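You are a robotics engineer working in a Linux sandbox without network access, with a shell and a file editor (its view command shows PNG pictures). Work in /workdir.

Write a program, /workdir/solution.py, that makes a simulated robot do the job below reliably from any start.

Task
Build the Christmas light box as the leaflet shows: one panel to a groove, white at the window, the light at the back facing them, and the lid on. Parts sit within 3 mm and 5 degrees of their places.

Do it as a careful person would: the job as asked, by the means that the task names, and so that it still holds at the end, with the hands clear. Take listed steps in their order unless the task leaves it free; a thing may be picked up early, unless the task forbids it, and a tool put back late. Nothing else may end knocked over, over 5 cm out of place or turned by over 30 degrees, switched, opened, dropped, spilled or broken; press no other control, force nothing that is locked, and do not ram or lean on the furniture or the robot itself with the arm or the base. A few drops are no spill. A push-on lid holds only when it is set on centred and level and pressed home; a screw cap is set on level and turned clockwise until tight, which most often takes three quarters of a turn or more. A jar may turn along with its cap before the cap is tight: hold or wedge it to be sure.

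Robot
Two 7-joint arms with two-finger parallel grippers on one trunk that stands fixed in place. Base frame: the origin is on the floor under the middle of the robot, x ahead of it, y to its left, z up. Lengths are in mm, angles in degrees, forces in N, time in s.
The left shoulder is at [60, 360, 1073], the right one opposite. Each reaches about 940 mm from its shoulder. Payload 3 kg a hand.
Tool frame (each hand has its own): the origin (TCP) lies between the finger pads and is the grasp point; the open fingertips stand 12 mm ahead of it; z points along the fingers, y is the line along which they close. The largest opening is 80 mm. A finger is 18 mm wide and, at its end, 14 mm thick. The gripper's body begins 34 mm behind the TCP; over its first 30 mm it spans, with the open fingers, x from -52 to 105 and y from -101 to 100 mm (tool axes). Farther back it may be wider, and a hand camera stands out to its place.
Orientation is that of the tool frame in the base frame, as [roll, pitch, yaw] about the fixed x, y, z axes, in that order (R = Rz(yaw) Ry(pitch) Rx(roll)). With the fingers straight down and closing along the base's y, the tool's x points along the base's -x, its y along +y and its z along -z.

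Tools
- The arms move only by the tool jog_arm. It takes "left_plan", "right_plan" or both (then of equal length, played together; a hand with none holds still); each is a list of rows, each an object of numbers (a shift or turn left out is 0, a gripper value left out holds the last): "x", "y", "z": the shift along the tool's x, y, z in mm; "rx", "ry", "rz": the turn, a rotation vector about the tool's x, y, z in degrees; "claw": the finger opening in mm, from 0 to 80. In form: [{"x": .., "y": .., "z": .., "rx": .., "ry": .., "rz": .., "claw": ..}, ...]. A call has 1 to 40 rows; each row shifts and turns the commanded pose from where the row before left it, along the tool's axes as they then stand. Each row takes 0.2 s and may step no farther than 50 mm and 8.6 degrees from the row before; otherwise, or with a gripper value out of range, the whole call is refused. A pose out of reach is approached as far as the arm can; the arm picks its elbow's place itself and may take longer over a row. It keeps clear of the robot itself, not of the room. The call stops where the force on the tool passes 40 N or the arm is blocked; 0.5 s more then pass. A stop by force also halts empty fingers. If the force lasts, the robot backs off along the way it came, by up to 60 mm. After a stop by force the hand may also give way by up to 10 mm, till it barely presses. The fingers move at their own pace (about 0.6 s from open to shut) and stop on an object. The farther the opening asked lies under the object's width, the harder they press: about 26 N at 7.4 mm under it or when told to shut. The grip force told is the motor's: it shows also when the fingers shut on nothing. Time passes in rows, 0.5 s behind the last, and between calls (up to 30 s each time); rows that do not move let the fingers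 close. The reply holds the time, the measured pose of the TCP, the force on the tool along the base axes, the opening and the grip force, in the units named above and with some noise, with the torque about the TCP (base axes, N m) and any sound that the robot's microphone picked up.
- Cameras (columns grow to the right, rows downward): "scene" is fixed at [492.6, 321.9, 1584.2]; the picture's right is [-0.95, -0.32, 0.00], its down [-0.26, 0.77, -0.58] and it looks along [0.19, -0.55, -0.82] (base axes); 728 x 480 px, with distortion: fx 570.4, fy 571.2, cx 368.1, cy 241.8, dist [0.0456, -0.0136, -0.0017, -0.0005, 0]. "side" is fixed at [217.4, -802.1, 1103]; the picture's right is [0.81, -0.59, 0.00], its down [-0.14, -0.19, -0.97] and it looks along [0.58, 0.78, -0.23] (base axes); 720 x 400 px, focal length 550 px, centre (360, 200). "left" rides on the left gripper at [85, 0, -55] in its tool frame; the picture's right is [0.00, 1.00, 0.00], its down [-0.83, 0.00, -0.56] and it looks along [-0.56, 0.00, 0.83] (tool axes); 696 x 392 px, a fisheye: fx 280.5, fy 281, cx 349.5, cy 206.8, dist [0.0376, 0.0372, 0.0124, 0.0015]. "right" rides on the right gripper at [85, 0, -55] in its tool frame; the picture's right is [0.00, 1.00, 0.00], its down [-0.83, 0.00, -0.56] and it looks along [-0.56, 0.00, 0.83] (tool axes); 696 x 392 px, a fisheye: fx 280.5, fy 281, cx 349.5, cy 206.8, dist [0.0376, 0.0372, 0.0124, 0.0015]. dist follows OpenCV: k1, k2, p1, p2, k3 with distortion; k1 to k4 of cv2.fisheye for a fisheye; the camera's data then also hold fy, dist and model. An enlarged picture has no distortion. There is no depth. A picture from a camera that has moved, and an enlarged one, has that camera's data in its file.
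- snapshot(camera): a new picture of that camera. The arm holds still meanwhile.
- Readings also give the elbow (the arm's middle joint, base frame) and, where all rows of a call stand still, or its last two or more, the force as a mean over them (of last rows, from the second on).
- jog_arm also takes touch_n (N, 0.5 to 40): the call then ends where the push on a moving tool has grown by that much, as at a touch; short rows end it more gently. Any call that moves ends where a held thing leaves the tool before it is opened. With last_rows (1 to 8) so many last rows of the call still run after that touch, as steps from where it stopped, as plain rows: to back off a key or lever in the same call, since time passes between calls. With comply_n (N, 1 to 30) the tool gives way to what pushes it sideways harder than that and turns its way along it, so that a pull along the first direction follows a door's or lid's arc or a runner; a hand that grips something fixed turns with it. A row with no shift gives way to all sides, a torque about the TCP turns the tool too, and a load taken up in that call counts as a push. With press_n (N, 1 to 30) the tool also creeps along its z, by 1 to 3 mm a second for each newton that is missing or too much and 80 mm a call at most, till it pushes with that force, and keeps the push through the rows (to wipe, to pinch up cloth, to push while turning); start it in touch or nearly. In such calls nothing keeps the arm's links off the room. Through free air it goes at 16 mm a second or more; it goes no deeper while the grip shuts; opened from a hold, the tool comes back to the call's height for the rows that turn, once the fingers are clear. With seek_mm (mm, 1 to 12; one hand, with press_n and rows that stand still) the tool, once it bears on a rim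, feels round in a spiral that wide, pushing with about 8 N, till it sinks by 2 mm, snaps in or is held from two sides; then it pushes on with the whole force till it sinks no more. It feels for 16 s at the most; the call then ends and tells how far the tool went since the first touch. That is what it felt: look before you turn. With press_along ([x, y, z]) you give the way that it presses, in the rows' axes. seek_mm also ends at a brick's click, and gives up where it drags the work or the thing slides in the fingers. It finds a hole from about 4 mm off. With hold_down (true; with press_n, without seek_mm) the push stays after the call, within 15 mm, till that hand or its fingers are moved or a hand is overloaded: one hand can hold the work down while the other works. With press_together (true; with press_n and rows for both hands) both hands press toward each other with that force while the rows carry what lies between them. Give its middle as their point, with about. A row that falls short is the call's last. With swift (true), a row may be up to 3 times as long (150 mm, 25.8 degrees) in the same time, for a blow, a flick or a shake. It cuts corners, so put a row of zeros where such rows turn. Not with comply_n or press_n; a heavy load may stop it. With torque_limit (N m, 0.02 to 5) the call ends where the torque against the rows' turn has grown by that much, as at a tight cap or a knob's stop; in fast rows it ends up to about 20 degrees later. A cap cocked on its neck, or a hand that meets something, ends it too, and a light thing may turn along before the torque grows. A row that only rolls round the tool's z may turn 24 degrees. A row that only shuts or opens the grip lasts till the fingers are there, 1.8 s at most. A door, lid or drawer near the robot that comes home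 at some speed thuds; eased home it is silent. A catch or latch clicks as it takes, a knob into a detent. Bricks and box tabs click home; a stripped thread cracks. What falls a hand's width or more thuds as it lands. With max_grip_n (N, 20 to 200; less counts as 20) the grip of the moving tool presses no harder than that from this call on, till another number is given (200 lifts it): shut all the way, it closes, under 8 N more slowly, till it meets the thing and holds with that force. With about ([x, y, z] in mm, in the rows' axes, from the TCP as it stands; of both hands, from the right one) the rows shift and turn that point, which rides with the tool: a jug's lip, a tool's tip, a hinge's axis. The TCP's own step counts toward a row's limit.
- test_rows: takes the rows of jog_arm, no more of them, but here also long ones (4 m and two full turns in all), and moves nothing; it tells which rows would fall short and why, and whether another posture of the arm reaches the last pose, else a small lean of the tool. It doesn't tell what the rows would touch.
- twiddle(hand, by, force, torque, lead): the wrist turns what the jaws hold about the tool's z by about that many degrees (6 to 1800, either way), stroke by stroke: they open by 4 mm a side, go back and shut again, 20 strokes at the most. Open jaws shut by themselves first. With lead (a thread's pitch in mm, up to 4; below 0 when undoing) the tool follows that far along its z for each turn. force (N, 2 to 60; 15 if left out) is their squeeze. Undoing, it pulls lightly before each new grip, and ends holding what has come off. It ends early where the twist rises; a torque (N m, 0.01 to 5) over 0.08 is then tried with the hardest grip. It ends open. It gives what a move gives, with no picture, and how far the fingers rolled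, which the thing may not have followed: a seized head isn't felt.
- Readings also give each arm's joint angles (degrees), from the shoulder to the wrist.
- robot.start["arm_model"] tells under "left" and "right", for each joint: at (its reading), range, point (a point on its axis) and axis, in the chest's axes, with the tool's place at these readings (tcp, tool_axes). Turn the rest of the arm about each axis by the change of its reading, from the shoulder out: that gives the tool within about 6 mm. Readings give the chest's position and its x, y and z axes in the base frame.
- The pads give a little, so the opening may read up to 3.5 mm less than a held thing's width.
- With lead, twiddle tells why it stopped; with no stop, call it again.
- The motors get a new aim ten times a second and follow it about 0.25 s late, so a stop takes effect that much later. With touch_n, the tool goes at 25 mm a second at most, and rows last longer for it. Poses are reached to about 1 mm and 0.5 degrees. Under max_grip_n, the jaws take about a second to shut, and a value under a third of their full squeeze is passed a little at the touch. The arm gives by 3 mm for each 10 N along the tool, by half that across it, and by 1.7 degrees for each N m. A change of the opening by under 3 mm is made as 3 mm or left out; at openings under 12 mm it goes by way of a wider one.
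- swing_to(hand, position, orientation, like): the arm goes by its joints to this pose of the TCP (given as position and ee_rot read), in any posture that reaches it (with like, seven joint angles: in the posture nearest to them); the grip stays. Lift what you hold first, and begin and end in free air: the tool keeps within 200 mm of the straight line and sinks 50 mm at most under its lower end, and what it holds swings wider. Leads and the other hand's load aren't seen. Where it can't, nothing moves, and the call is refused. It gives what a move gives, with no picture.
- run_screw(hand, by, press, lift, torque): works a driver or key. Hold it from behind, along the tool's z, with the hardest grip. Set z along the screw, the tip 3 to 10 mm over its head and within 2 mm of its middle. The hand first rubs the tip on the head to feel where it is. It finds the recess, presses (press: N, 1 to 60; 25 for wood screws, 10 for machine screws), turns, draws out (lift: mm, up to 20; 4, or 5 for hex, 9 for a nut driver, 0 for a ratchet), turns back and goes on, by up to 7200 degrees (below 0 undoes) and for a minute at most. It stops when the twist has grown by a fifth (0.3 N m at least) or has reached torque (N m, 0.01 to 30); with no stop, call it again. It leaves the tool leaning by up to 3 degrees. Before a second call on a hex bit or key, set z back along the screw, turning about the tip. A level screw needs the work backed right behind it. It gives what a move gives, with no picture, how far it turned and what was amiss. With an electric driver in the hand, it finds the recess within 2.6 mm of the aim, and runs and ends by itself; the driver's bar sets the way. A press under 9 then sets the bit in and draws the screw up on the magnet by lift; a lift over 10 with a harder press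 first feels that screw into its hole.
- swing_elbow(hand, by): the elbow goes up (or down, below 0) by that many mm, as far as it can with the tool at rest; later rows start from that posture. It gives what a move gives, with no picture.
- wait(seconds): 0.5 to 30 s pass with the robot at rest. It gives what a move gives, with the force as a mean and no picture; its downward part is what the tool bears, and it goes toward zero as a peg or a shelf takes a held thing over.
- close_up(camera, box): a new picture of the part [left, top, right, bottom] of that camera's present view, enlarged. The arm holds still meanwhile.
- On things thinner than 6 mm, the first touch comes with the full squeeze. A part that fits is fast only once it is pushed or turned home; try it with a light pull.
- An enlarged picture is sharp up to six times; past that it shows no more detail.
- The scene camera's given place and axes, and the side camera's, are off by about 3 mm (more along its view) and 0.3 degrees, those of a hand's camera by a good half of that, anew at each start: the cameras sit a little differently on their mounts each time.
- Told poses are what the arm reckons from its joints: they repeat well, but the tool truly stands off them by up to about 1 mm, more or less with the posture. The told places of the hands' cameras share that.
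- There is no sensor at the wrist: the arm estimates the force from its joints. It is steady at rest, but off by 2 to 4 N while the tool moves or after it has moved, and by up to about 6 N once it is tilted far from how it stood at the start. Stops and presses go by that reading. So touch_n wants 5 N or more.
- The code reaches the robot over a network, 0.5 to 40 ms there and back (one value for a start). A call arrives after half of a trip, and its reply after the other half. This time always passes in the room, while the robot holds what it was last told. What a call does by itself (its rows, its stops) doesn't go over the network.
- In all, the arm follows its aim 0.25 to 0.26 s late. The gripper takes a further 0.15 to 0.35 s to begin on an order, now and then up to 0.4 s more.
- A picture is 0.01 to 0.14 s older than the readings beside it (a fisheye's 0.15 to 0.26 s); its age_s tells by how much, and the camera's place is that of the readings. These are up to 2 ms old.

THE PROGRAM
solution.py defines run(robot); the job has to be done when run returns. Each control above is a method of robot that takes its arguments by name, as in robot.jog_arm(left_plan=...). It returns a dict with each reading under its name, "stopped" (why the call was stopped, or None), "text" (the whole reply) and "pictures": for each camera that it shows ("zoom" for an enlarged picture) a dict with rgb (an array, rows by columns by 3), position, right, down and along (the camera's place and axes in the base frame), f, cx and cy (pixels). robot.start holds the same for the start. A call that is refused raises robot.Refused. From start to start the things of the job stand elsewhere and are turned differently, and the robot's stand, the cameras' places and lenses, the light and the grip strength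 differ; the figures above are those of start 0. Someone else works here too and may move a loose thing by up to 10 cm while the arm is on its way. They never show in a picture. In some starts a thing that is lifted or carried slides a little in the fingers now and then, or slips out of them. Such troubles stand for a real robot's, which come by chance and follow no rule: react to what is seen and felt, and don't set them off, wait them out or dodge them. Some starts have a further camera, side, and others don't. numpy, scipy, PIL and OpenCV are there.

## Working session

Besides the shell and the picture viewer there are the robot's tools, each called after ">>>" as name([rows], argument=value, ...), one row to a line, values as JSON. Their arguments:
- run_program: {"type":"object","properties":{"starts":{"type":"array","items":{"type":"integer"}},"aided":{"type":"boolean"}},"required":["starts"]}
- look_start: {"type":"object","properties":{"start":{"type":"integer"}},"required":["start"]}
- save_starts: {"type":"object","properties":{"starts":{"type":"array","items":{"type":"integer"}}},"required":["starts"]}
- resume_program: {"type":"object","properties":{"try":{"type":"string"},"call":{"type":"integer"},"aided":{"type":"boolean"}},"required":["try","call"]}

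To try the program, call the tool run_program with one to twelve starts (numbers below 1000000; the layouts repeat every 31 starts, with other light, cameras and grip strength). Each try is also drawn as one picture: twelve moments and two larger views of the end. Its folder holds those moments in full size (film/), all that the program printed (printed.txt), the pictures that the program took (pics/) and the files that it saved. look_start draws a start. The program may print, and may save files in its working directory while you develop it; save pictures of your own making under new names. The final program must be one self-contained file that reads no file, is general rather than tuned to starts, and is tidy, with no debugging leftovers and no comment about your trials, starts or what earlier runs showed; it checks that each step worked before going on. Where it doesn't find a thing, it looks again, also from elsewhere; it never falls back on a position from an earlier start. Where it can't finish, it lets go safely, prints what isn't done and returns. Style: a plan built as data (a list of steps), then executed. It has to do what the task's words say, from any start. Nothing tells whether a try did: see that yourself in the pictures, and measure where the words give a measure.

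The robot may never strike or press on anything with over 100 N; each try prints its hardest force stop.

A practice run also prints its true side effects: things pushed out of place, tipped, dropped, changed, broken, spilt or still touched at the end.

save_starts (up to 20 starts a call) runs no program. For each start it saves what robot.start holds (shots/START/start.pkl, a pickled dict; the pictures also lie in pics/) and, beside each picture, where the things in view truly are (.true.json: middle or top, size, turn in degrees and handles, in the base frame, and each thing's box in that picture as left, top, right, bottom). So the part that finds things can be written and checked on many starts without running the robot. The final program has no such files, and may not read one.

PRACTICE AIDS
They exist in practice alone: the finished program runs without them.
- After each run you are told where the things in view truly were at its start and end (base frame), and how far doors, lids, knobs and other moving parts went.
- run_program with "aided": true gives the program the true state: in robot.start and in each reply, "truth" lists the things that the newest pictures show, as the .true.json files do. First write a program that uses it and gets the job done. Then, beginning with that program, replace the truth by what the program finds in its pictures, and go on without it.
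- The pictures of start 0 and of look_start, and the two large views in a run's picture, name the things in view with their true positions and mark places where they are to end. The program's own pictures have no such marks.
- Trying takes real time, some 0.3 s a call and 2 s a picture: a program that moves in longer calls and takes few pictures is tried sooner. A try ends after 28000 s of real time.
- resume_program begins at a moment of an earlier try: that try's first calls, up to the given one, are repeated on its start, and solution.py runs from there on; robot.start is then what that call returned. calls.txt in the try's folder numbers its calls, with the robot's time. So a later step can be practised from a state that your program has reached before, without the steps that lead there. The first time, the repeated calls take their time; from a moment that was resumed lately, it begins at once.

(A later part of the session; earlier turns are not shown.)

>>> run_program(starts=[17,32,48,7,18,20], aided=true)

```text
start 17: the program ran to its end; ended at 106 s after 66 calls; force stops 0; side effects: none; picture: runs/008_start17/film.png
truly, at the start (base frame, mm): light box case middle [784.0, -163.0, 789.0], turned -92.0 degrees; white snowman panel middle [618.0, -7.0, 793.0], turned -85.0 degrees; green fir panel middle [756.0, -330.0, 793.0], turned -91.0 degrees; red cottage panel middle [624.0, -327.0, 793.0], turned -91.0 degrees; gold deer panel middle [750.0, 5.0, 793.0], turned -85.0 degrees; teal forest panel middle [684.0, -1.0, 793.0], turned -85.0 degrees; purple mountain panel middle [690.0, -328.0, 793.0], turned -91.0 degrees; blue sky panel middle [815.0, 11.0, 793.0], turned -85.0 degrees; light panel middle [824.0, -331.0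, 793.0], turned -91.0 degrees; red light box lid middle [640.0, -165.0, 757.0], turned -90.0 degrees; model lamp post middle [675.0, 230.0, 775.0], turned -90.0 degrees; gold tree middle [745.0, 230.0, 777.0], turned -90.0 degrees; tiny present middle [610.0, 230.0, 754.0], turned -90.0 degrees; slotted stand middle [719.0, 2.0, 750.0], turned -85.0 degrees; snowman figure middle [680.0, 305.0, 770.0], turned -90.0 degrees; red roof middle [840.0, 215.0, 774.0], turned -90.0 degrees
truly, at the end (base frame, mm): light box case middle [784.0, -176.0, 789.0], turned -92.0 degrees; white snowman panel middle [739.0, -174.0, 791.0], turned -92.0 degrees; green fir panel middle [751.0, -175.0, 791.0], turned -92.0 degrees; red cottage panel middle [763.0, -175.0, 791.0], turned -93.0 degrees; gold deer panel middle [775.0, -175.0, 791.0], turned -92.0 degrees; teal forest panel middle [787.0, -175.0, 791.0], turned -93.0 degrees; purple mountain panel middle [799.0, -176.0, 791.0], turned -92.0 degrees; blue sky panel middle [813.0, 11.0, 793.0], turned -85.0 degrees; light panel middle [827.0, -178.0, 791.0], turned -92.0 degrees; red light box lid middle [640.0, -165.0, 757.0], turned -90.0 degrees; light box leaflet middle [994.0, -127.0, 873.0], turned -86.0 degrees; slotted stand middle [725.0, -329.0, 750.0], turned -91.0 degrees; slotted stand middle [718.0, 2.0, 750.0], turned -85.0 degrees; red roof middle [840.0, 215.0, 774.0], turned -90.0 degrees; low wall middle [707.0, 675.0, 774.0], turned -90.0 degrees
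 at [751.0, -165.0, 866.0] w 1.5 34.2
   down 33.0 rel [-17.44  -0.02  47.47] tilt 0 at [751.0, -164.0, 810.0] w 1.5 33.6
   end [751.0, -164.0, 791.0] 0
red cottage 0 0 9
   grip 38.8 rel [ 0.9  -0.55 36.31] tilt 1 at [625.0, -327.0, 793.0] w 1.9 33.9
   lift 40.4 rel [ 0.9  -0.42 36.41] tilt 0 at [624.0, -327.0, 908.0] w 1.9 34.0
   carry 42.9 rel [ 0.73 -0.42 36.33] tilt 4 at [765.0, -165.0, 901.0] w 1.9 33.7
   enter 46.0 rel [ 0.58  0.11 36.1 ] tilt 0 at [763.0, -167.0, 866.0] w 1.9 33.8
   down 47.4 rel [ 0.64 -0.09 36.1 ] tilt 0 at [763.0, -167.0, 817.0] w 1.9 34.0
   end [763.0, -167.0, 791.0] 0
gold deer 0 0 2
   grip 53.4 rel [ 0.24 -0.59 44.4 ] tilt 1 at [750.0, 5.0, 793.0] w 1.5 34.0
   lift 54.9 rel [-0.22 -0.18 44.4 ] tilt 1 at [750.0, 6.0, 907.0] w 1.5 33.9
   carry 57.0 rel [ 0.1  -0.24 44.5 ] tilt 4 at [775.0, -168.0, 901.0] w 1.5 34.0
   enter 60.1 rel [-0.04  0.08 44.4 ] tilt 0 at [775.0, -169.0, 866.0] w 1.5 33.9
   down 61.5 rel [ 0.05  0.   43.8 ] tilt 0 at [775.0, -168.0, 810.0] w 1.5 33.8
   end [775.0, -168.0, 791.0] 0
teal 25 10 2
   grip 67.4 rel [-16.93  -0.75  47.93] tilt 1 at [684.0, -1.0, 793.0] w 1.5 33.6
   lift 68.9 rel [-17.21  -0.19  47.87] tilt 0 at [683.0, -1.0, 908.0] w 1.5 34.4
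   carry 71.0 rel [-16.89   0.12  47.55] tilt 4 at [788.0, -170.0, 901.0] w 1.5 33.7
   enter 74.0 rel [-16.55  -0.17  48.08] tilt 0 at [787.0, -172.0, 866.0] w 1.5 33.7
   down 75.3 rel [-17.3   -0.67  47.39] tilt 0 at [787.0, -171.0, 810.0] w 1.5 33.8
   end [787.0, -171.0, 791.0] 0
purple 0 0 9
   grip 81.5 rel [ 0.98 -1.09 36.1 ] tilt 1 at [691.0, -328.0, 793.0] w 1.9 34.1
   lift 83.0 rel [ 1.07  0.18 36.6 ] tilt 0 at [690.0, -329.0, 908.0] w 1.9 33.8
   carry 85.5 rel [ 1.19  0.03 36.7 ] tilt 4 at [799.0, -173.0, 900.0] w 1.9 34.5
   enter 88.7 rel [ 0.89  0.2  36.4 ] tilt 0 at [798.0, -175.0, 866.0] w 1.9 34.1
   down 90.0 rel [ 1.09  0.19 36.29] tilt 0 at [798.0, -175.0, 817.0] w 1.9 34.1
   end [799.0, -175.0, 791.0] 0
light panel 25 10 2
   grip 95.8 rel [-17.04  -0.69  47.38] tilt 0 at [824.0, -331.0, 793.0] w 9.6 34.4
   lift 97.3 rel [-16.94  -0.6   47.36] tilt 0 at [823.0, -331.0, 908.0] w 9.6 33.5
   carry 99.4 rel [-17.19  -0.62  47.11] tilt 4 at [828.0, -176.0, 901.0] w 9.6 33.8
   enter 102.4 rel [-17.1   -0.04  47.59] tilt 0 at [827.0, -178.0, 866.0] w 9.6 34.1
   down 103.7 rel [-16.97  -0.21  47.77] tilt 0 at [827.0, -178.0, 810.0] w 9.6 33.6
   end [827.0, -178.0, 791.0] 0
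case [ 784. -176.  -92.] lid [ 640. -165.  -90.]

start 32: the program ran to its end; ended at 108 s after 66 calls; force stops 0; side effects: none; picture: runs/008_start32/film.png
truly, at the start (base frame, mm): light box case middle [783.0, -155.0, 789.0], turned -92.0 degrees; white snowman panel middle [626.0, 4.0, 793.0], turned -90.0 degrees; green fir panel middle [763.0, -362.0, 793.0], turned -100.0 degrees; red cottage panel middle [633.0, -340.0, 793.0], turned -100.0 degrees; gold deer panel middle [758.0, 4.0, 793.0], turned -90.0 degrees; teal forest panel middle [692.0, 4.0, 793.0], turned -90.0 degrees; purple mountain panel middle [698.0, -351.0, 793.0], turned -100.0 degrees; blue sky panel middle [823.0, 4.0, 793.0], turned -90.0 degrees; light panel middle [830.0, -373.0, 793.0], turned -100.0 degrees; red light box lid middle [635.0, -173.0, 757.0], turned -93.0 degrees; slotted stand middle [727.0, 4.0, 750.0], turned -90.0 degrees; model lamp post middle [675.0, 230.0, 775.0], turned -90.0 degrees; gold tree middle [745.0, 230.0, 777.0], turned -90.0 degrees; tiny present middle [610.0, 230.0, 754.0], turned -90.0 degrees; red roof middle [840.0, 215.0, 774.0], turned -90.0 degrees; snowman figure middle [680.0, 305.0, 770.0], turned -90.0 degrees
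truly, at the end (base frame, mm): light box case middle [784.0, -166.0, 789.0], turned -90.0 degrees; white snowman panel middle [738.0, -166.0, 791.0], turned -89.0 degrees; green fir panel middle [751.0, -166.0, 791.0], turned -89.0 degrees; red cottage panel middle [763.0, -167.0, 791.0], turned -90.0 degrees; gold deer panel middle [775.0, -166.0, 791.0], turned -90.0 degrees; teal forest panel middle [787.0, -166.0, 791.0], turned -90.0 degrees; purple mountain panel middle [799.0, -166.0, 791.0], turned -89.0 degrees; blue sky panel middle [822.0, 4.0, 793.0], turned -90.0 degrees; light panel middle [827.0, -166.0, 791.0], turned -89.0 degrees; red light box lid middle [635.0, -173.0, 757.0], turned -93.0 degrees; light box leaflet middle [989.0, -104.0, 873.0], turned -89.0 degrees; slotted stand middle [732.0, -357.0, 750.0], turned -100.0 degrees; slotted stand middle [726.0, 4.0, 750.0], turned -90.0 degrees; red roof middle [840.0, 215.0, 774.0], turned -90.0 degrees; low wall middle [707.0, 675.0, 774.0], turned -90.0 degrees
0 at [749.0, -158.0, 866.0] w 1.3 35.8
   down 35.4 rel [-16.96  -0.49  47.73] tilt 0 at [750.0, -158.0, 809.0] w 1.3 36.2
   end [750.0, -158.0, 791.0] 0
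red cottage 0 0 9
   grip 41.5 rel [-0.7  -2.08 36.19] tilt 1 at [634.0, -340.0, 793.0] w 1.9 36.5
   lift 43.0 rel [-0.61 -0.83 36.29] tilt 0 at [632.0, -340.0, 909.0] w 1.9 36.2
   carry 45.5 rel [-0.29 -0.63 36.39] tilt 4 at [761.0, -158.0, 900.0] w 1.9 35.7
   enter 48.5 rel [-0.57 -0.79 36.6 ] tilt 0 at [761.0, -160.0, 865.0] w 1.9 36.2
   down 49.8 rel [-0.37 -0.62 36.  ] tilt 0 at [761.0, -160.0, 818.0] w 1.9 35.8
   end [761.0, -160.0, 791.0] 0
gold deer 0 0 2
   grip 55.7 rel [-0.65 -1.17 43.1 ] tilt 1 at [759.0, 4.0, 793.0] w 1.3 35.8
   lift 57.2 rel [-0.05 -0.05 42.9 ] tilt 1 at [758.0, 3.0, 908.0] w 1.3 35.9
   carry 59.1 rel [-0.26 -0.82 43.22] tilt 4 at [774.0, -160.0, 900.0] w 1.3 36.2
   enter 62.0 rel [-1.03 -0.47 43.5 ] tilt 0 at [774.0, -161.0, 865.0] w 1.3 35.5
   down 63.4 rel [-0.65 -0.6  43.4 ] tilt 0 at [775.0, -161.0, 811.0] w 1.3 35.8
   end [775.0, -161.0, 791.0] 0
teal 25 10 2
   grip 69.4 rel [-16.84  -0.94  48.  ] tilt 1 at [692.0, 4.0, 793.0] w 1.3 35.5
   lift 70.9 rel [-16.53  -0.16  48.04] tilt 1 at [691.0, 3.0, 908.0] w 1.3 35.4
   carry 73.1 rel [-16.86  -0.78  48.27] tilt 4 at [787.0, -162.0, 899.0] w 1.3 36.1
   enter 76.0 rel [-16.72   0.03  47.42] tilt 0 at [786.0, -163.0, 867.0] w 1.3 35.9
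   down 77.3 rel [-16.56  -0.77  47.7 ] tilt 0 at [787.0, -163.0, 809.0] w 1.3 36.6
   end [787.0, -163.0, 791.0] 0
purple 0 0 9
   grip 83.3 rel [-0.62 -1.54 36.5 ] tilt 1 at [699.0, -351.0, 793.0] w 1.9 36.3
   lift 84.9 rel [-0.48 -0.82 36.9 ] tilt 0 at [698.0, -351.0, 908.0] w 1.9 35.7
   carry 87.4 rel [-0.96 -0.09 36.46] tilt 4 at [799.0, -163.0, 900.0] w 1.9 36.1
   enter 90.5 rel [-0.95  0.21 36.21] tilt 1 at [798.0, -164.0, 866.0] w 1.9 36.1
   down 91.9 rel [-1.29 -0.93 36.51] tilt 0 at [799.0, -164.0, 816.0] w 1.9 36.2
   end [798.0, -164.0, 791.0] 0
light panel 25 10 2
   grip 98.1 rel [-16.85  -0.19  47.43] tilt 0 at [830.0, -373.0, 793.0] w 9.6 35.9
   lift 99.6 rel [-16.43  -0.25  47.46] tilt 0 at [830.0, -373.0, 908.0] w 9.6 36.3
   carry 101.7 rel [-16.23  -0.24  47.75] tilt 4 at [826.0, -164.0, 900.0] w 9.6 35.8
   enter 105.1 rel [-16.25   0.02  47.72] tilt 0 at [827.0, -166.0, 865.0] w 9.6 36.3
   down 106.4 rel [-16.7   -0.08  47.5 ] tilt 0 at [827.0, -166.0, 810.0] w 9.6 35.8
   end [827.0, -166.0, 791.0] 0
case [ 784. -166.  -90.] lid [ 635. -173.  -93.]

start 48: the program ran to its end; ended at 19 s after 9 calls; force stops 0; side effects: lbox snowman is still touched; picture: runs/008_start48/film.png
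truly, at the start (base frame, mm): light box case middle [784.0, -164.0, 789.0], turned -92.0 degrees; white snowman panel middle [618.0, -7.0, 793.0], turned -85.0 degrees; green fir panel middle [756.0, -330.0, 793.0], turned -91.0 degrees; red cottage panel middle [624.0, -327.0, 793.0], turned -91.0 degrees; gold deer panel middle [750.0, 5.0, 793.0], turned -85.0 degrees; teal forest panel middle [684.0, -1.0, 793.0], turned -85.0 degrees; purple mountain panel middle [690.0, -329.0, 793.0], turned -91.0 degrees; blue sky panel middle [815.0, 11.0, 793.0], turned -85.0 degrees; light panel middle [824.0, -331.0, 793.0], turned -91.0 degrees; red light box lid middle [640.0, -165.0, 757.0], turned -90.0 degrees; tiny present middle [610.0, 230.0, 754.0], turned -90.0 degrees; slotted stand middle [719.0, 2.0, 750.0], turned -85.0 degrees; model lamp post middle [675.0, 230.0, 775.0], turned -90.0 degrees; battery tea light middle [610.0, 300.0, 760.0], turned -90.0 degrees; slotted stand middle [725.0, -329.0, 750.0], turned -91.0 degrees; gold tree middle [745.0, 230.0, 777.0], turned -90.0 degrees
truly, at the end (base frame, mm): light box case middle [783.0, -165.0, 789.0], turned -90.0 degrees; white snowman panel middle [739.0, -167.0, 879.0], turned -92.0 degrees; green fir panel middle [756.0, -330.0, 793.0], turned -91.0 degrees; red cottage panel middle [624.0, -327.0, 793.0], turned -91.0 degrees; gold deer panel middle [748.0, 5.0, 793.0], turned -85.0 degrees; teal forest panel middle [683.0, -1.0, 793.0], turned -85.0 degrees; purple mountain panel middle [690.0, -329.0, 793.0], turned -91.0 degrees; blue sky panel middle [814.0, 11.0, 793.0], turned -85.0 degrees; light panel middle [824.0, -331.0, 793.0], turned -91.0 degrees; red light box lid middle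 [640.0, -165.0, 757.0], turned -90.0 degrees; slotted stand middle [725.0, -329.0, 750.0], turned -91.0 degrees; slotted stand middle [718.0, 2.0, 750.0], turned -85.0 degrees; light box leaflet middle [994.0, -127.0, 873.0], turned -86.0 degrees; red roof middle [840.0, 215.0, 774.0], turned -90.0 degrees; gold tree middle [745.0, 230.0, 777.0], turned -90.0 degrees; model lamp post middle [675.0, 230.0, 775.0], turned -90.0 degrees
case [ 784. -164.  -92.] lid [ 640. -165.  -90.]
white 0 0 2
   grip 12.7 rel [ 0.21 -0.75 44.  ] tilt 1 at [619.0, -7.0, 793.0] w 1.4 36.1
   lift 14.2 rel [-0.09  0.04 43.2 ] tilt 0 at [619.0, -7.0, 909.0] w 1.4 36.5
   carry 16.3 rel [ 0.58  0.52 44.05] tilt 4 at [738.0, -163.0, 900.0] w 1.4 36.3
STOP stopped in row 10 (right hand): the force on the tool changed by as much as was asked; the commanded pose now lies on the row's line, as far along as the tool got [ 739.2 -170.1  922.3] [1.0, -0.9, -1.3]
TEXT ["stopped in row 10 (right hand): the force on the tool changed by as much as was asked; the commanded pose now lies on the row's line, as far along as the tool got"]
ERR [ 0.42 -5.68 12.3 ] [ 738.78 -164.42  910.  ] [-2.5, 38.0, 21.9, 89.0, -13.7, 54.7, -65.0]
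   enter 18.8 rel [-1.35  0.62 43.39] tilt 5 at [739.0, -167.0, 879.0] w 1.4 36.1

start 7: the program ran to its end; ended at 62 s after 36 calls; force stops 0; side effects: lbox forest is still touched; picture: runs/008_start7/film.png
truly, at the start (base frame, mm): light box case middle [783.0, -196.0, 789.0], turned -90.0 degrees; white snowman panel middle [668.0, 68.0, 793.0], turned -105.0 degrees; green fir panel middle [735.0, -376.0, 793.0], turned -97.0 degrees; red cottage panel middle [604.0, -359.0, 793.0], turned -97.0 degrees; gold deer panel middle [795.0, 34.0, 793.0], turned -105.0 degrees; teal forest panel middle [731.0, 51.0, 793.0], turned -105.0 degrees; purple mountain panel middle [670.0, -368.0, 793.0], turned -97.0 degrees; blue sky panel middle [859.0, 17.0, 793.0], turned -105.0 degrees; light panel middle [803.0, -385.0, 793.0], turned -97.0 degrees; red light box lid middle [628.0, -182.0, 757.0], turned -174.0 degrees; slotted stand middle [766.0, 42.0, 750.0], turned -105.0 degrees; model lamp post middle [675.0, 230.0, 775.0], turned -90.0 degrees; tiny present middle [610.0, 230.0, 754.0], turned -90.0 degrees; gold tree middle [745.0, 230.0, 777.0], turned -90.0 degrees; red roof middle [840.0, 215.0, 774.0], turned -90.0 degrees; slotted stand middle [705.0, -372.0, 750.0], turned -97.0 degrees
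truly, at the end (base frame, mm): light box case middle [783.0, -204.0, 789.0], turned -90.0 degrees; white snowman panel middle [737.0, -204.0, 791.0], turned -90.0 degrees; green fir panel middle [750.0, -204.0, 791.0], turned -90.0 degrees; red cottage panel middle [762.0, -203.0, 791.0], turned -90.0 degrees; gold deer panel middle [794.0, 34.0, 793.0], turned -105.0 degrees; teal forest panel middle [786.0, -207.0, 882.0], turned -90.0 degrees; purple mountain panel middle [668.0, -367.0, 793.0], turned -97.0 degrees; blue sky panel middle [858.0, 17.0, 793.0], turned -105.0 degrees; light panel middle [802.0, -384.0, 793.0], turned -97.0 degrees; red light box lid middle [628.0, -182.0, 757.0], turned -174.0 degrees; slotted stand middle [703.0, -372.0, 750.0], turned -97.0 degrees; light box leaflet middle [1014.0, -165.0, 873.0], turned -90.0 degrees; slotted stand middle [765.0, 42.0, 750.0], turned -105.0 degrees; low wall middle [707.0, 675.0, 774.0], turned -90.0 degrees
case [ 783. -196.  -90.] lid [ 628. -182. -174.]
white 0 0 2
   grip 11.9 rel [-0.36 -0.62 43.1 ] tilt 1 at [669.0, 68.0, 793.0] w 1.2 32.8
   lift 13.4 rel [-0.51 -0.4  42.4 ] tilt 0 at [669.0, 68.0, 909.0] w 1.2 33.1
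   carry 16.1 rel [ 0.13  0.47 42.57] tilt 4 at [738.0, -198.0, 901.0] w 1.2 33.6
   enter 19.3 rel [-0.33 -0.12 43.2 ] tilt 0 at [738.0, -197.0, 866.0] w 1.2 33.2
   down 20.6 rel [-0.4  -0.12 43.1 ] tilt 0 at [738.0, -197.0, 810.0] w 1.2 33.7
   end [738.0, -197.0, 791.0] 0
green 25 10 2
   grip 26.8 rel [-16.94  -1.12  47.42] tilt 1 at [736.0, -376.0, 793.0] w 1.5 33.5
   lift 28.4 rel [-16.81  -0.28  47.4 ] tilt 0 at [735.0, -376.0, 907.0] w 1.2 33.5
   carry 30.4 rel [-15.21   0.33  49.35] tilt 2 at [750.0, -199.0, 899.0] w 1.2 32.8
   enter 33.6 rel [-15.37   0.    48.85] tilt 2 at [750.0, -201.0, 864.0] w 1.2 33.0
   down 34.9 rel [-15.74   0.31  48.51] tilt 1 at [750.0, -201.0, 808.0] w 1.2 33.2
   end [750.0, -201.0, 791.0] 0
red cottage 0 0 9
   grip 41.3 rel [-0.17 -1.1  37.5 ] tilt 1 at [604.0, -359.0, 793.0] w 2.1 32.8
   lift 42.8 rel [-0.1   0.07 37.3 ] tilt 0 at [602.0, -360.0, 908.0] w 2.1 32.9
   carry 45.3 rel [-0.01 -0.13 37.6 ] tilt 4 at [762.0, -201.0, 901.0] w 2.1 32.7
   enter 48.5 rel [ 0.17 -0.2  37.9 ] tilt 0 at [762.0, -204.0, 865.0] w 2.1 32.7
   down 49.8 rel [ 0.27  0.06 37.4 ] tilt 0 at [762.0, -204.0, 817.0] w 2.1 33.5
   end [762.0, -203.0, 791.0] 0
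teal 25 10 2
   grip 55.8 rel [-17.86  -0.55  47.52] tilt 1 at [732.0, 51.0, 793.0] w 1.2 32.9
   lift 57.4 rel [-14.61   0.3   53.86] tilt 3 at [731.0, 49.0, 901.0] w 1.2 32.9
   carry 60.0 rel [-13.06   0.45  55.  ] tilt 2 at [786.0, -207.0, 892.0] w 1.2 32.8
STOP stopped in row 6 (right hand): the force on the tool changed by as much as was asked; the commanded pose now lies on the row's line, as far along as the tool got [ 785.8 -233.   932.9] [0.1, -0.6, 0.8]
TEXT ["stopped in row 6 (right hand): the force on the tool changed by as much as was asked; the commanded pose now lies on the row's line, as far along as the tool got"]
ERR [-0.33 -1.21 23.2 ] [ 786.13 -231.79  909.7 ] [-13.8, 44.3, 28.3, 80.2, -6.7, 57.1, -79.6]
   enter 61.9 rel [-13.01   0.24  55.66] tilt 2 at [786.0, -207.0, 882.0] w 1.2 33.2

start 18: the program ran to its end; ended at 94 s after 57 calls; force stops 0; side effects: none; picture: runs/008_start18/film.png
truly, at the start (base frame, mm): light box case middle [790.0, -141.0, 789.0], turned -105.0 degrees; white snowman panel middle [644.0, 42.0, 793.0], turned -90.0 degrees; green fir panel middle [710.0, -349.0, 793.0], turned -84.0 degrees; red cottage panel middle [579.0, -362.0, 793.0], turned -84.0 degrees; gold deer panel middle [776.0, 41.0, 793.0], turned -90.0 degrees; teal forest panel middle [710.0, 42.0, 793.0], turned -90.0 degrees; purple mountain panel middle [645.0, -356.0, 793.0], turned -84.0 degrees; blue sky panel middle [842.0, 41.0, 793.0], turned -90.0 degrees; light panel middle [779.0, -342.0, 793.0], turned -84.0 degrees; red light box lid middle [617.0, -150.0, 757.0], turned -85.0 degrees; slotted stand middle [680.0, -352.0, 750.0], turned -84.0 degrees; tiny present middle [610.0, 230.0, 754.0], turned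 -90.0 degrees
truly, at the end (base frame, mm): light box case middle [787.0, -152.0, 789.0], turned -106.0 degrees; white snowman panel middle [744.0, -139.0, 791.0], turned -106.0 degrees; green fir panel middle [755.0, -143.0, 791.0], turned -106.0 degrees; red cottage panel middle [767.0, -146.0, 791.0], turned -106.0 degrees; gold deer panel middle [773.0, 41.0, 793.0], turned -90.0 degrees; teal forest panel middle [790.0, -153.0, 791.0], turned -106.0 degrees; purple mountain panel middle [802.0, -156.0, 791.0], turned -106.0 degrees; blue sky panel middle [839.0, 41.0, 793.0], turned -90.0 degrees; light panel middle [829.0, -164.0, 791.0], turned -106.0 degrees; red light box lid middle [617.0, -150.0, 757.0], turned -85.0 degrees; light box leaflet middle [997.0, -107.0, 873.0], turned -90.0 degrees; slotted stand middle [679.0, -352.0, 750.0], turned -84.0 degrees; slotted stand middle [743.0, 41.0, 750.0], turned -90.0 degrees; red roof middle [840.0, 215.0, 774.0], turned -90.0 degrees; gold tree middle [745.0, 230.0, 777.0], turned -90.0 degrees; low wall middle [707.0, 675.0, 774.0], turned -90.0 degrees
31.0, 866.0] w 1.3 29.9
   down 20.0 rel [-0.52  0.24 44.  ] tilt 0 at [746.0, -131.0, 810.0] w 1.3 30.0
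   end [746.0, -131.0, 791.0] 0
green 25 10 2
   grip 26.0 rel [-16.31  -0.57  48.41] tilt 1 at [711.0, -349.0, 793.0] w 1.3 29.7
   lift 27.5 rel [-16.18  -0.34  48.19] tilt 0 at [711.0, -349.0, 908.0] w 1.3 29.8
   carry 29.9 rel [-16.04   0.07  48.68] tilt 4 at [757.0, -136.0, 899.0] w 1.3 30.2
   enter 32.9 rel [-15.86   0.21  48.03] tilt 0 at [756.0, -137.0, 866.0] w 1.3 29.9
   down 34.2 rel [-15.75   0.31  48.51] tilt 0 at [756.0, -137.0, 808.0] w 1.3 30.4
   end [756.0, -136.0, 791.0] 0
red cottage 0 0 9
   grip 40.5 rel [ 0.   -0.94 35.9 ] tilt 2 at [579.0, -362.0, 793.0] w 1.9 29.8
   lift 42.0 rel [-0.09 -0.17 35.8 ] tilt 0 at [578.0, -362.0, 908.0] w 1.9 30.2
   carry 45.0 rel [ 0.39  0.12 36.36] tilt 4 at [767.0, -139.0, 901.0] w 1.9 29.6
   enter 48.1 rel [-0.14 -0.36 36.1 ] tilt 1 at [767.0, -141.0, 865.0] w 1.9 30.2
   down 49.4 rel [-0.01  0.12 36.1 ] tilt 0 at [767.0, -141.0, 818.0] w 1.9 30.2
   end [767.0, -141.0, 791.0] 0
teal 25 10 2
   grip 55.2 rel [-16.21  -0.26  48.38] tilt 1 at [710.0, 41.0, 793.0] w 1.3 30.4
   lift 56.7 rel [-16.95  -0.24  48.21] tilt 0 at [709.0, 42.0, 908.0] w 1.3 30.3
   carry 58.9 rel [-16.77  -0.04  48.81] tilt 4 at [790.0, -148.0, 900.0] w 1.3 29.7
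   enter 61.6 rel [-16.68   0.33  48.36] tilt 0 at [790.0, -149.0, 866.0] w 1.3 29.8
   down 63.0 rel [-16.39   0.27  48.45] tilt 0 at [790.0, -149.0, 809.0] w 1.3 30.4
   end [790.0, -149.0, 791.0] 0
purple 0 0 9
   grip 69.3 rel [ 0.91 -0.57 36.9 ] tilt 1 at [645.0, -356.0, 793.0] w 1.9 29.7
   lift 70.8 rel [ 0.71  0.28 36.6 ] tilt 0 at [644.0, -356.0, 908.0] w 1.9 29.8
   carry 73.7 rel [ 0.53  0.23 36.35] tilt 4 at [803.0, -152.0, 902.0] w 1.9 30.0
   enter 76.8 rel [ 1.11  0.03 36.7 ] tilt 0 at [802.0, -155.0, 866.0] w 1.9 30.4
   down 78.1 rel [ 0.12  0.2  36.6 ] tilt 0 at [802.0, -154.0, 817.0] w 1.9 30.1
   end [802.0, -154.0, 791.0] 0
light panel 25 10 2
   grip 84.1 rel [-16.83  -0.16  47.44] tilt 1 at [776.0, -342.0, 793.0] w 9.6 29.7
   lift 85.6 rel [-17.01  -0.08  47.78] tilt 1 at [776.0, -342.0, 908.0] w 9.6 29.3
   carry 87.7 rel [-16.76  -0.85  47.47] tilt 4 at [829.0, -162.0, 899.0] w 9.6 30.1
   enter 90.4 rel [-17.03  -0.39  47.29] tilt 1 at [829.0, -164.0, 867.0] w 9.6 30.0
   down 91.7 rel [-15.98  -0.4   47.55] tilt 1 at [829.0, -164.0, 809.0] w 9.6 30.0
   end [829.0, -164.0, 791.0] 0
case [ 787. -152. -106.] lid [ 617. -150.  -85.]

start 20: the program ran to its end; ended at 86 s after 52 calls; force stops 0; side effects: lbox light is still touched; picture: runs/008_start20/film.png
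truly, at the start (base frame, mm): light box case middle [797.0, -145.0, 789.0], turned -82.0 degrees; white snowman panel middle [620.0, 85.0, 793.0], turned -106.0 degrees; green fir panel middle [751.0, -348.0, 793.0], turned -96.0 degrees; red cottage panel middle [620.0, -334.0, 793.0], turned -96.0 degrees; gold deer panel middle [747.0, 48.0, 793.0], turned -106.0 degrees; teal forest panel middle [683.0, 66.0, 793.0], turned -106.0 degrees; purple mountain panel middle [686.0, -341.0, 793.0], turned -96.0 degrees; blue sky panel middle [810.0, 30.0, 793.0], turned -106.0 degrees; light panel middle [819.0, -356.0, 793.0], turned -96.0 degrees; red light box lid middle [634.0, -145.0, 757.0], turned -87.0 degrees
truly, at the end (base frame, mm): light box case middle [796.0, -153.0, 789.0], turned -81.0 degrees; white snowman panel middle [752.0, -160.0, 791.0], turned -81.0 degrees; green fir panel middle [764.0, -158.0, 791.0], turned -81.0 degrees; red cottage panel middle [775.0, -156.0, 791.0], turned -81.0 degrees; gold deer panel middle [746.0, 48.0, 793.0], turned -106.0 degrees; teal forest panel middle [799.0, -152.0, 791.0], turned -81.0 degrees; purple mountain panel middle [811.0, -151.0, 791.0], turned -81.0 degrees; blue sky panel middle [809.0, 30.0, 793.0], turned -106.0 degrees; light panel middle [839.0, -146.0, 902.0], turned -81.0 degrees; red light box lid middle [634.0, -145.0, 757.0], turned -87.0 degrees; light box leaflet middle [1003.0, -178.0, 873.0], turned -90.0 degrees; slotted stand middle [720.0, -345.0, 750.0], turned -96.0 degrees; slotted stand middle [716.0, 57.0, 750.0], turned -106.0 degrees; red roof middle [840.0, 215.0, 774.0], turned -90.0 degrees
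.0, 84.0, 793.0] w 1.4 28.8
   lift 9.1 rel [-0.26 -0.63 44.2 ] tilt 0 at [621.0, 84.0, 908.0] w 1.4 29.0
   carry 11.9 rel [ 0.09 -0.37 44.01] tilt 4 at [752.0, -153.0, 900.0] w 1.4 29.0
   enter 14.8 rel [-0.01  0.38 43.5 ] tilt 0 at [752.0, -152.0, 866.0] w 1.4 29.4
   down 16.2 rel [ 0.77  0.67 43.5 ] tilt 0 at [752.0, -153.0, 810.0] w 1.4 29.1
   end [752.0, -152.0, 791.0] 0
green 25 10 2
   grip 22.7 rel [-15.79  -0.49  47.46] tilt 1 at [752.0, -349.0, 793.0] w 1.4 29.1
   lift 24.3 rel [-15.65  -0.31  47.44] tilt 0 at [751.0, -349.0, 908.0] w 1.4 28.8
   carry 26.6 rel [-15.78  -0.34  47.39] tilt 4 at [765.0, -153.0, 900.0] w 1.4 28.7
   enter 29.3 rel [-15.82   0.49  46.94] tilt 0 at [763.0, -154.0, 867.0] w 1.4 29.1
   down 30.6 rel [-15.84   0.67  47.56] tilt 0 at [763.0, -154.0, 809.0] w 1.4 29.3
   end [763.0, -153.0, 791.0] 0
red cottage 0 0 9
   grip 37.0 rel [ 0.71 -0.88 37.2 ] tilt 1 at [621.0, -334.0, 793.0] w 1.9 29.3
   lift 38.5 rel [ 0.46  0.12 37.2 ] tilt 0 at [619.0, -334.0, 908.0] w 1.9 28.9
   carry 41.0 rel [ 0.83  0.14 37.14] tilt 4 at [776.0, -152.0, 901.0] w 1.9 29.6
   enter 44.2 rel [ 0.27 -0.46 37.3 ] tilt 0 at [776.0, -153.0, 866.0] w 1.9 29.3
   down 45.5 rel [ 0.55  0.2  37.1 ] tilt 0 at [775.0, -154.0, 816.0] w 1.9 29.1
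   end [775.0, -153.0, 791.0] 0
teal 25 10 2
   grip 51.6 rel [-17.52  -0.54  47.71] tilt 1 at [684.0, 66.0, 793.0] w 1.4 29.0
   lift 53.1 rel [-17.59  -0.61  48.03] tilt 0 at [684.0, 65.0, 908.0] w 1.4 28.4
   carry 55.7 rel [-17.39   0.31  47.52] tilt 4 at [799.0, -150.0, 900.0] w 1.4 28.6
   enter 58.4 rel [-17.31   0.33  47.99] tilt 0 at [799.0, -151.0, 866.0] w 1.4 29.1
   down 59.8 rel [-17.65   0.04  47.54] tilt 0 at [799.0, -150.0, 810.0] w 1.4 28.7
   end [799.0, -150.0, 791.0] 0
purple 0 0 9
   grip 66.2 rel [-0.06 -0.91 37.  ] tilt 1 at [686.0, -341.0, 793.0] w 1.9 28.9
   lift 67.8 rel [-0.2   0.55 37.4 ] tilt 0 at [685.0, -342.0, 908.0] w 1.9 29.0
   carry 70.5 rel [ 0.18  0.61 37.08] tilt 4 at [811.0, -149.0, 900.0] w 1.9 28.5
   enter 73.4 rel [ 0.25  0.23 36.8 ] tilt 0 at [811.0, -151.0, 866.0] w 1.9 29.1
   down 74.8 rel [ 0.17  0.05 37.4 ] tilt 0 at [811.0, -151.0, 816.0] w 1.9 28.8
   end [811.0, -151.0, 791.0] 0
light panel 25 10 2
   grip 82.3 rel [-16.29   0.15  49.07] tilt 0 at [818.0, -356.0, 793.0] w 9.6 28.7
   lift 83.9 rel [-17.09   0.44  48.76] tilt 0 at [818.0, -356.0, 907.0] w 9.6 29.3
   carry 86.1 rel [-16.74   0.15  49.36] tilt 4 at [839.0, -146.0, 902.0] w 9.6 29.4
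far
```

```bash
cd /workdir; ls; ls dev runs shots | head -100; cat dev/head.py; cat dev/vis.py
```

```text
dev
pics
runs
shots
solution.py
start0
w
dev:
base.py
e1.py
e2.py
e3.py
e4.py
e5.py
head.py
kin.py
mont.py
vis.py

runs:
003_start0
004_start1
005_start4
006_start1
007_start1
007_start17
008_start17
008_start18
008_start20
008_start32
008_start48
008_start7

shots:
0
1
10
11
12
13
14
15
16
17
18
19
2
20
21
3
4
5
6
7
8
9
import numpy as np, cv2, json, pickle
from scipy.spatial.transform import Rotation as Rot
np.set_printoptions(precision=2,suppress=True,linewidth=200)
SH=np.array([60,-360,1073.])
def rotv(v): return Rot.from_rotvec(np.asarray(v,float),degrees=True).as_matrix()
def rpy(a): return Rot.from_euler('xyz',a,degrees=True).as_matrix()
def down(yaw,tilt=0):
    c,s=np.cos(np.radians(yaw)),np.sin(np.radians(yaw))
    return np.array([[c,s,0],[s,-c,0],[0,0,-1.]])@rotv([0,-tilt,0])
def loc(o,x,y,z):
    c,s=np.cos(np.radians(o[2])),np.sin(np.radians(o[2]))
    return np.array([o[0]+c*x-s*y,o[1]+s*x+c*y,z])
def margin(p,R):
    w=p-207*R[:,2]-SH; a=w@R[:,2]
    return 719.4-np.hypot(np.sqrt(w@w-a*a)-88,a)
def unwrap(yaw,p):
    phi=np.degrees(np.arctan2(p[1]-SH[1],p[0]-SH[0]))
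    return (yaw-phi-45)%360+45+phi
class Arm:
    def __init__(s,robot,h): s.robot=robot;s.h=h;s.r=robot.start
    @property
    def p(s): return np.array(s.r[s.h+'_position'],float)
    @property
    def R(s): return rpy(s.r[s.h+'_ee_rot'])
    @property
    def w(s): return s.r[s.h+'_width']
    def jog(s,rows,**k):
        for i in range(0,len(rows),40):
            r=s.robot.jog_arm(**{s.h+'_plan':rows[i:i+40]},**k); s.r=r
            if r['stopped']: print('STOP',r['stopped'],s.p,r[s.h+'_contact_force']);break
        extra=[l for l in r['text'].split('\n') if not l.startswith(('left','right','time','chest'))]
        if extra: print('TEXT',extra)
        return r
    def rows(s,way,step,turn):
        p0,R0=s.p,s.R;out=[]
        for p1,R1 in way:
            rv=Rot.from_matrix(R0.T@R1).as_rotvec(degrees=True)
            n=max(1,int(np.ceil(np.linalg.norm(p1-p0)/step)),int(np.ceil(np.linalg.norm(rv)/turn)))
            R=R0
            for i in range(n):
                d=R.T@(p1-p0)/n
                out.append(dict(zip(('x','y','z','rx','ry','rz'),map(float,[*d,*(rv/n)]))));R=R@rotv(rv/n)
            p0,R0=p1,R1
        return out
    def go(s,way,step=40,turn=8,claw=None,still=0,**k):
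        rows=s.rows([(np.array(p,float),R) for p,R in way],step,turn)
        if claw is not None: rows[0]['claw']=claw
        r=s.jog(rows+[dict(x=0)]*still,**k)
        e=s.p-way[-1][0]
        if np.abs(e).max()>2.5: print('ERR',e,way[-1][0],r[s.h+'_joint angles'])
        return r
    def travel(s,p,R,safe,step=40,**k):
        p=np.array(p,float);p0,R0=s.p,s.R
        y0=unwrap(np.degrees(np.arctan2(R0[1,0],R0[0,0])),p0);y1=unwrap(np.degrees(np.arctan2(R[1,0],R[0,0])),p)
        a=np.array([*p0[:2],max(p0[2],safe)]);b=np.array([*p[:2],max(p[2],safe)])
        t0=Rot.from_matrix(down(y0).T@R0).as_rotvec(degrees=True);t1=Rot.from_matrix(down(y1).T@R).as_rotvec(degrees=True)
        n=max(1,int(np.ceil(np.linalg.norm(b-a)/step)),int(np.ceil(np.hypot(y1-y0,np.linalg.norm(t1-t0))/7.5)))
        way=[(a,R0)] if a[2]>p0[2]+1 else []
        way+=[(a+(b-a)*f,down(y0+(y1-y0)*f)@rotv(t0+(t1-t0)*f)) for f in np.arange(1,n+1)/n]
        if b[2]>p[2]: way.append((p,R))
        return s.go(way,step=step+.5,**k)
    def claw(s,w): return s.jog([dict(claw=w)])
ORDER=['white','green','red cottage','gold deer','teal','purple','blue','light panel']
GROOVE=[-45.2+12*k for k in range(7)]+[43.4]
import numpy as np, cv2, json
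def load(f):
    p=json.load(open(f[:-4]+'.json')); p['rgb']=cv2.imread(f)[:,:,::-1].copy(); return p
def proj(p,X):
    M=np.array([p['right'],p['down'],p['along']],float)
    c=(np.asarray(X,float)-p['position'])@M.T
    x,y=c[...,0]/c[...,2],c[...,1]/c[...,2]
    m=p.get('model'); k=p.get('dist')
    if m=='fisheye':
        r=np.hypot(c[...,0],c[...,1])+1e-9; t=np.arctan2(r,c[...,2]); t2=t*t
        s=t*(1+t2*(k[0]+t2*(k[1]+t2*(k[2]+t2*k[3]))))/r; x,y=c[...,0]*s,c[...,1]*s
    elif m=='radial':
        r2=x*x+y*y; s=1+r2*(k[0]+r2*(k[1]+r2*k[4]))
        x,y=x*s+2*k[2]*x*y+k[3]*(r2+2*x*x),y*s+k[2]*(r2+2*y*y)+2*k[3]*x*y
    return np.stack([p['f']*x+p['cx'],p.get('fy',p['f'])*y+p['cy']],-1)
def rect(p,o,u,v,U,V,s):
    a,b=np.meshgrid(np.arange(U[0],U[1],1/s),np.arange(V[0],V[1],1/s))
    X=np.array(o)+a[...,None]*u+b[...,None]*v
    q=proj(p,X).astype(np.float32)
    return cv2.remap(p['rgb'],q[...,0],q[...,1],cv2.INTER_CUBIC)
def ticks(im,U,V,s,st=5):
    im=im.copy()
    for a in range(int(np.ceil(U[0]/st))*st,int(U[1]),st):
        x=int(round((a-U[0])*s)); cv2.line(im,(x,0),(x,8),(255,255,0)); 
        if a%10==0: cv2.putText(im,str(a),(x-10,20),0,.4,(255,255,0))
    for a in range(int(np.ceil(V[0]/st))*st,int(V[1]),st):
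        x=int(round((a-V[0])*s)); cv2.line(im,(0,x),(8,x),(255,255,0)); 
        if a%10==0: cv2.putText(im,str(a),(10,x+4),0,.4,(255,255,0))
    return im
```

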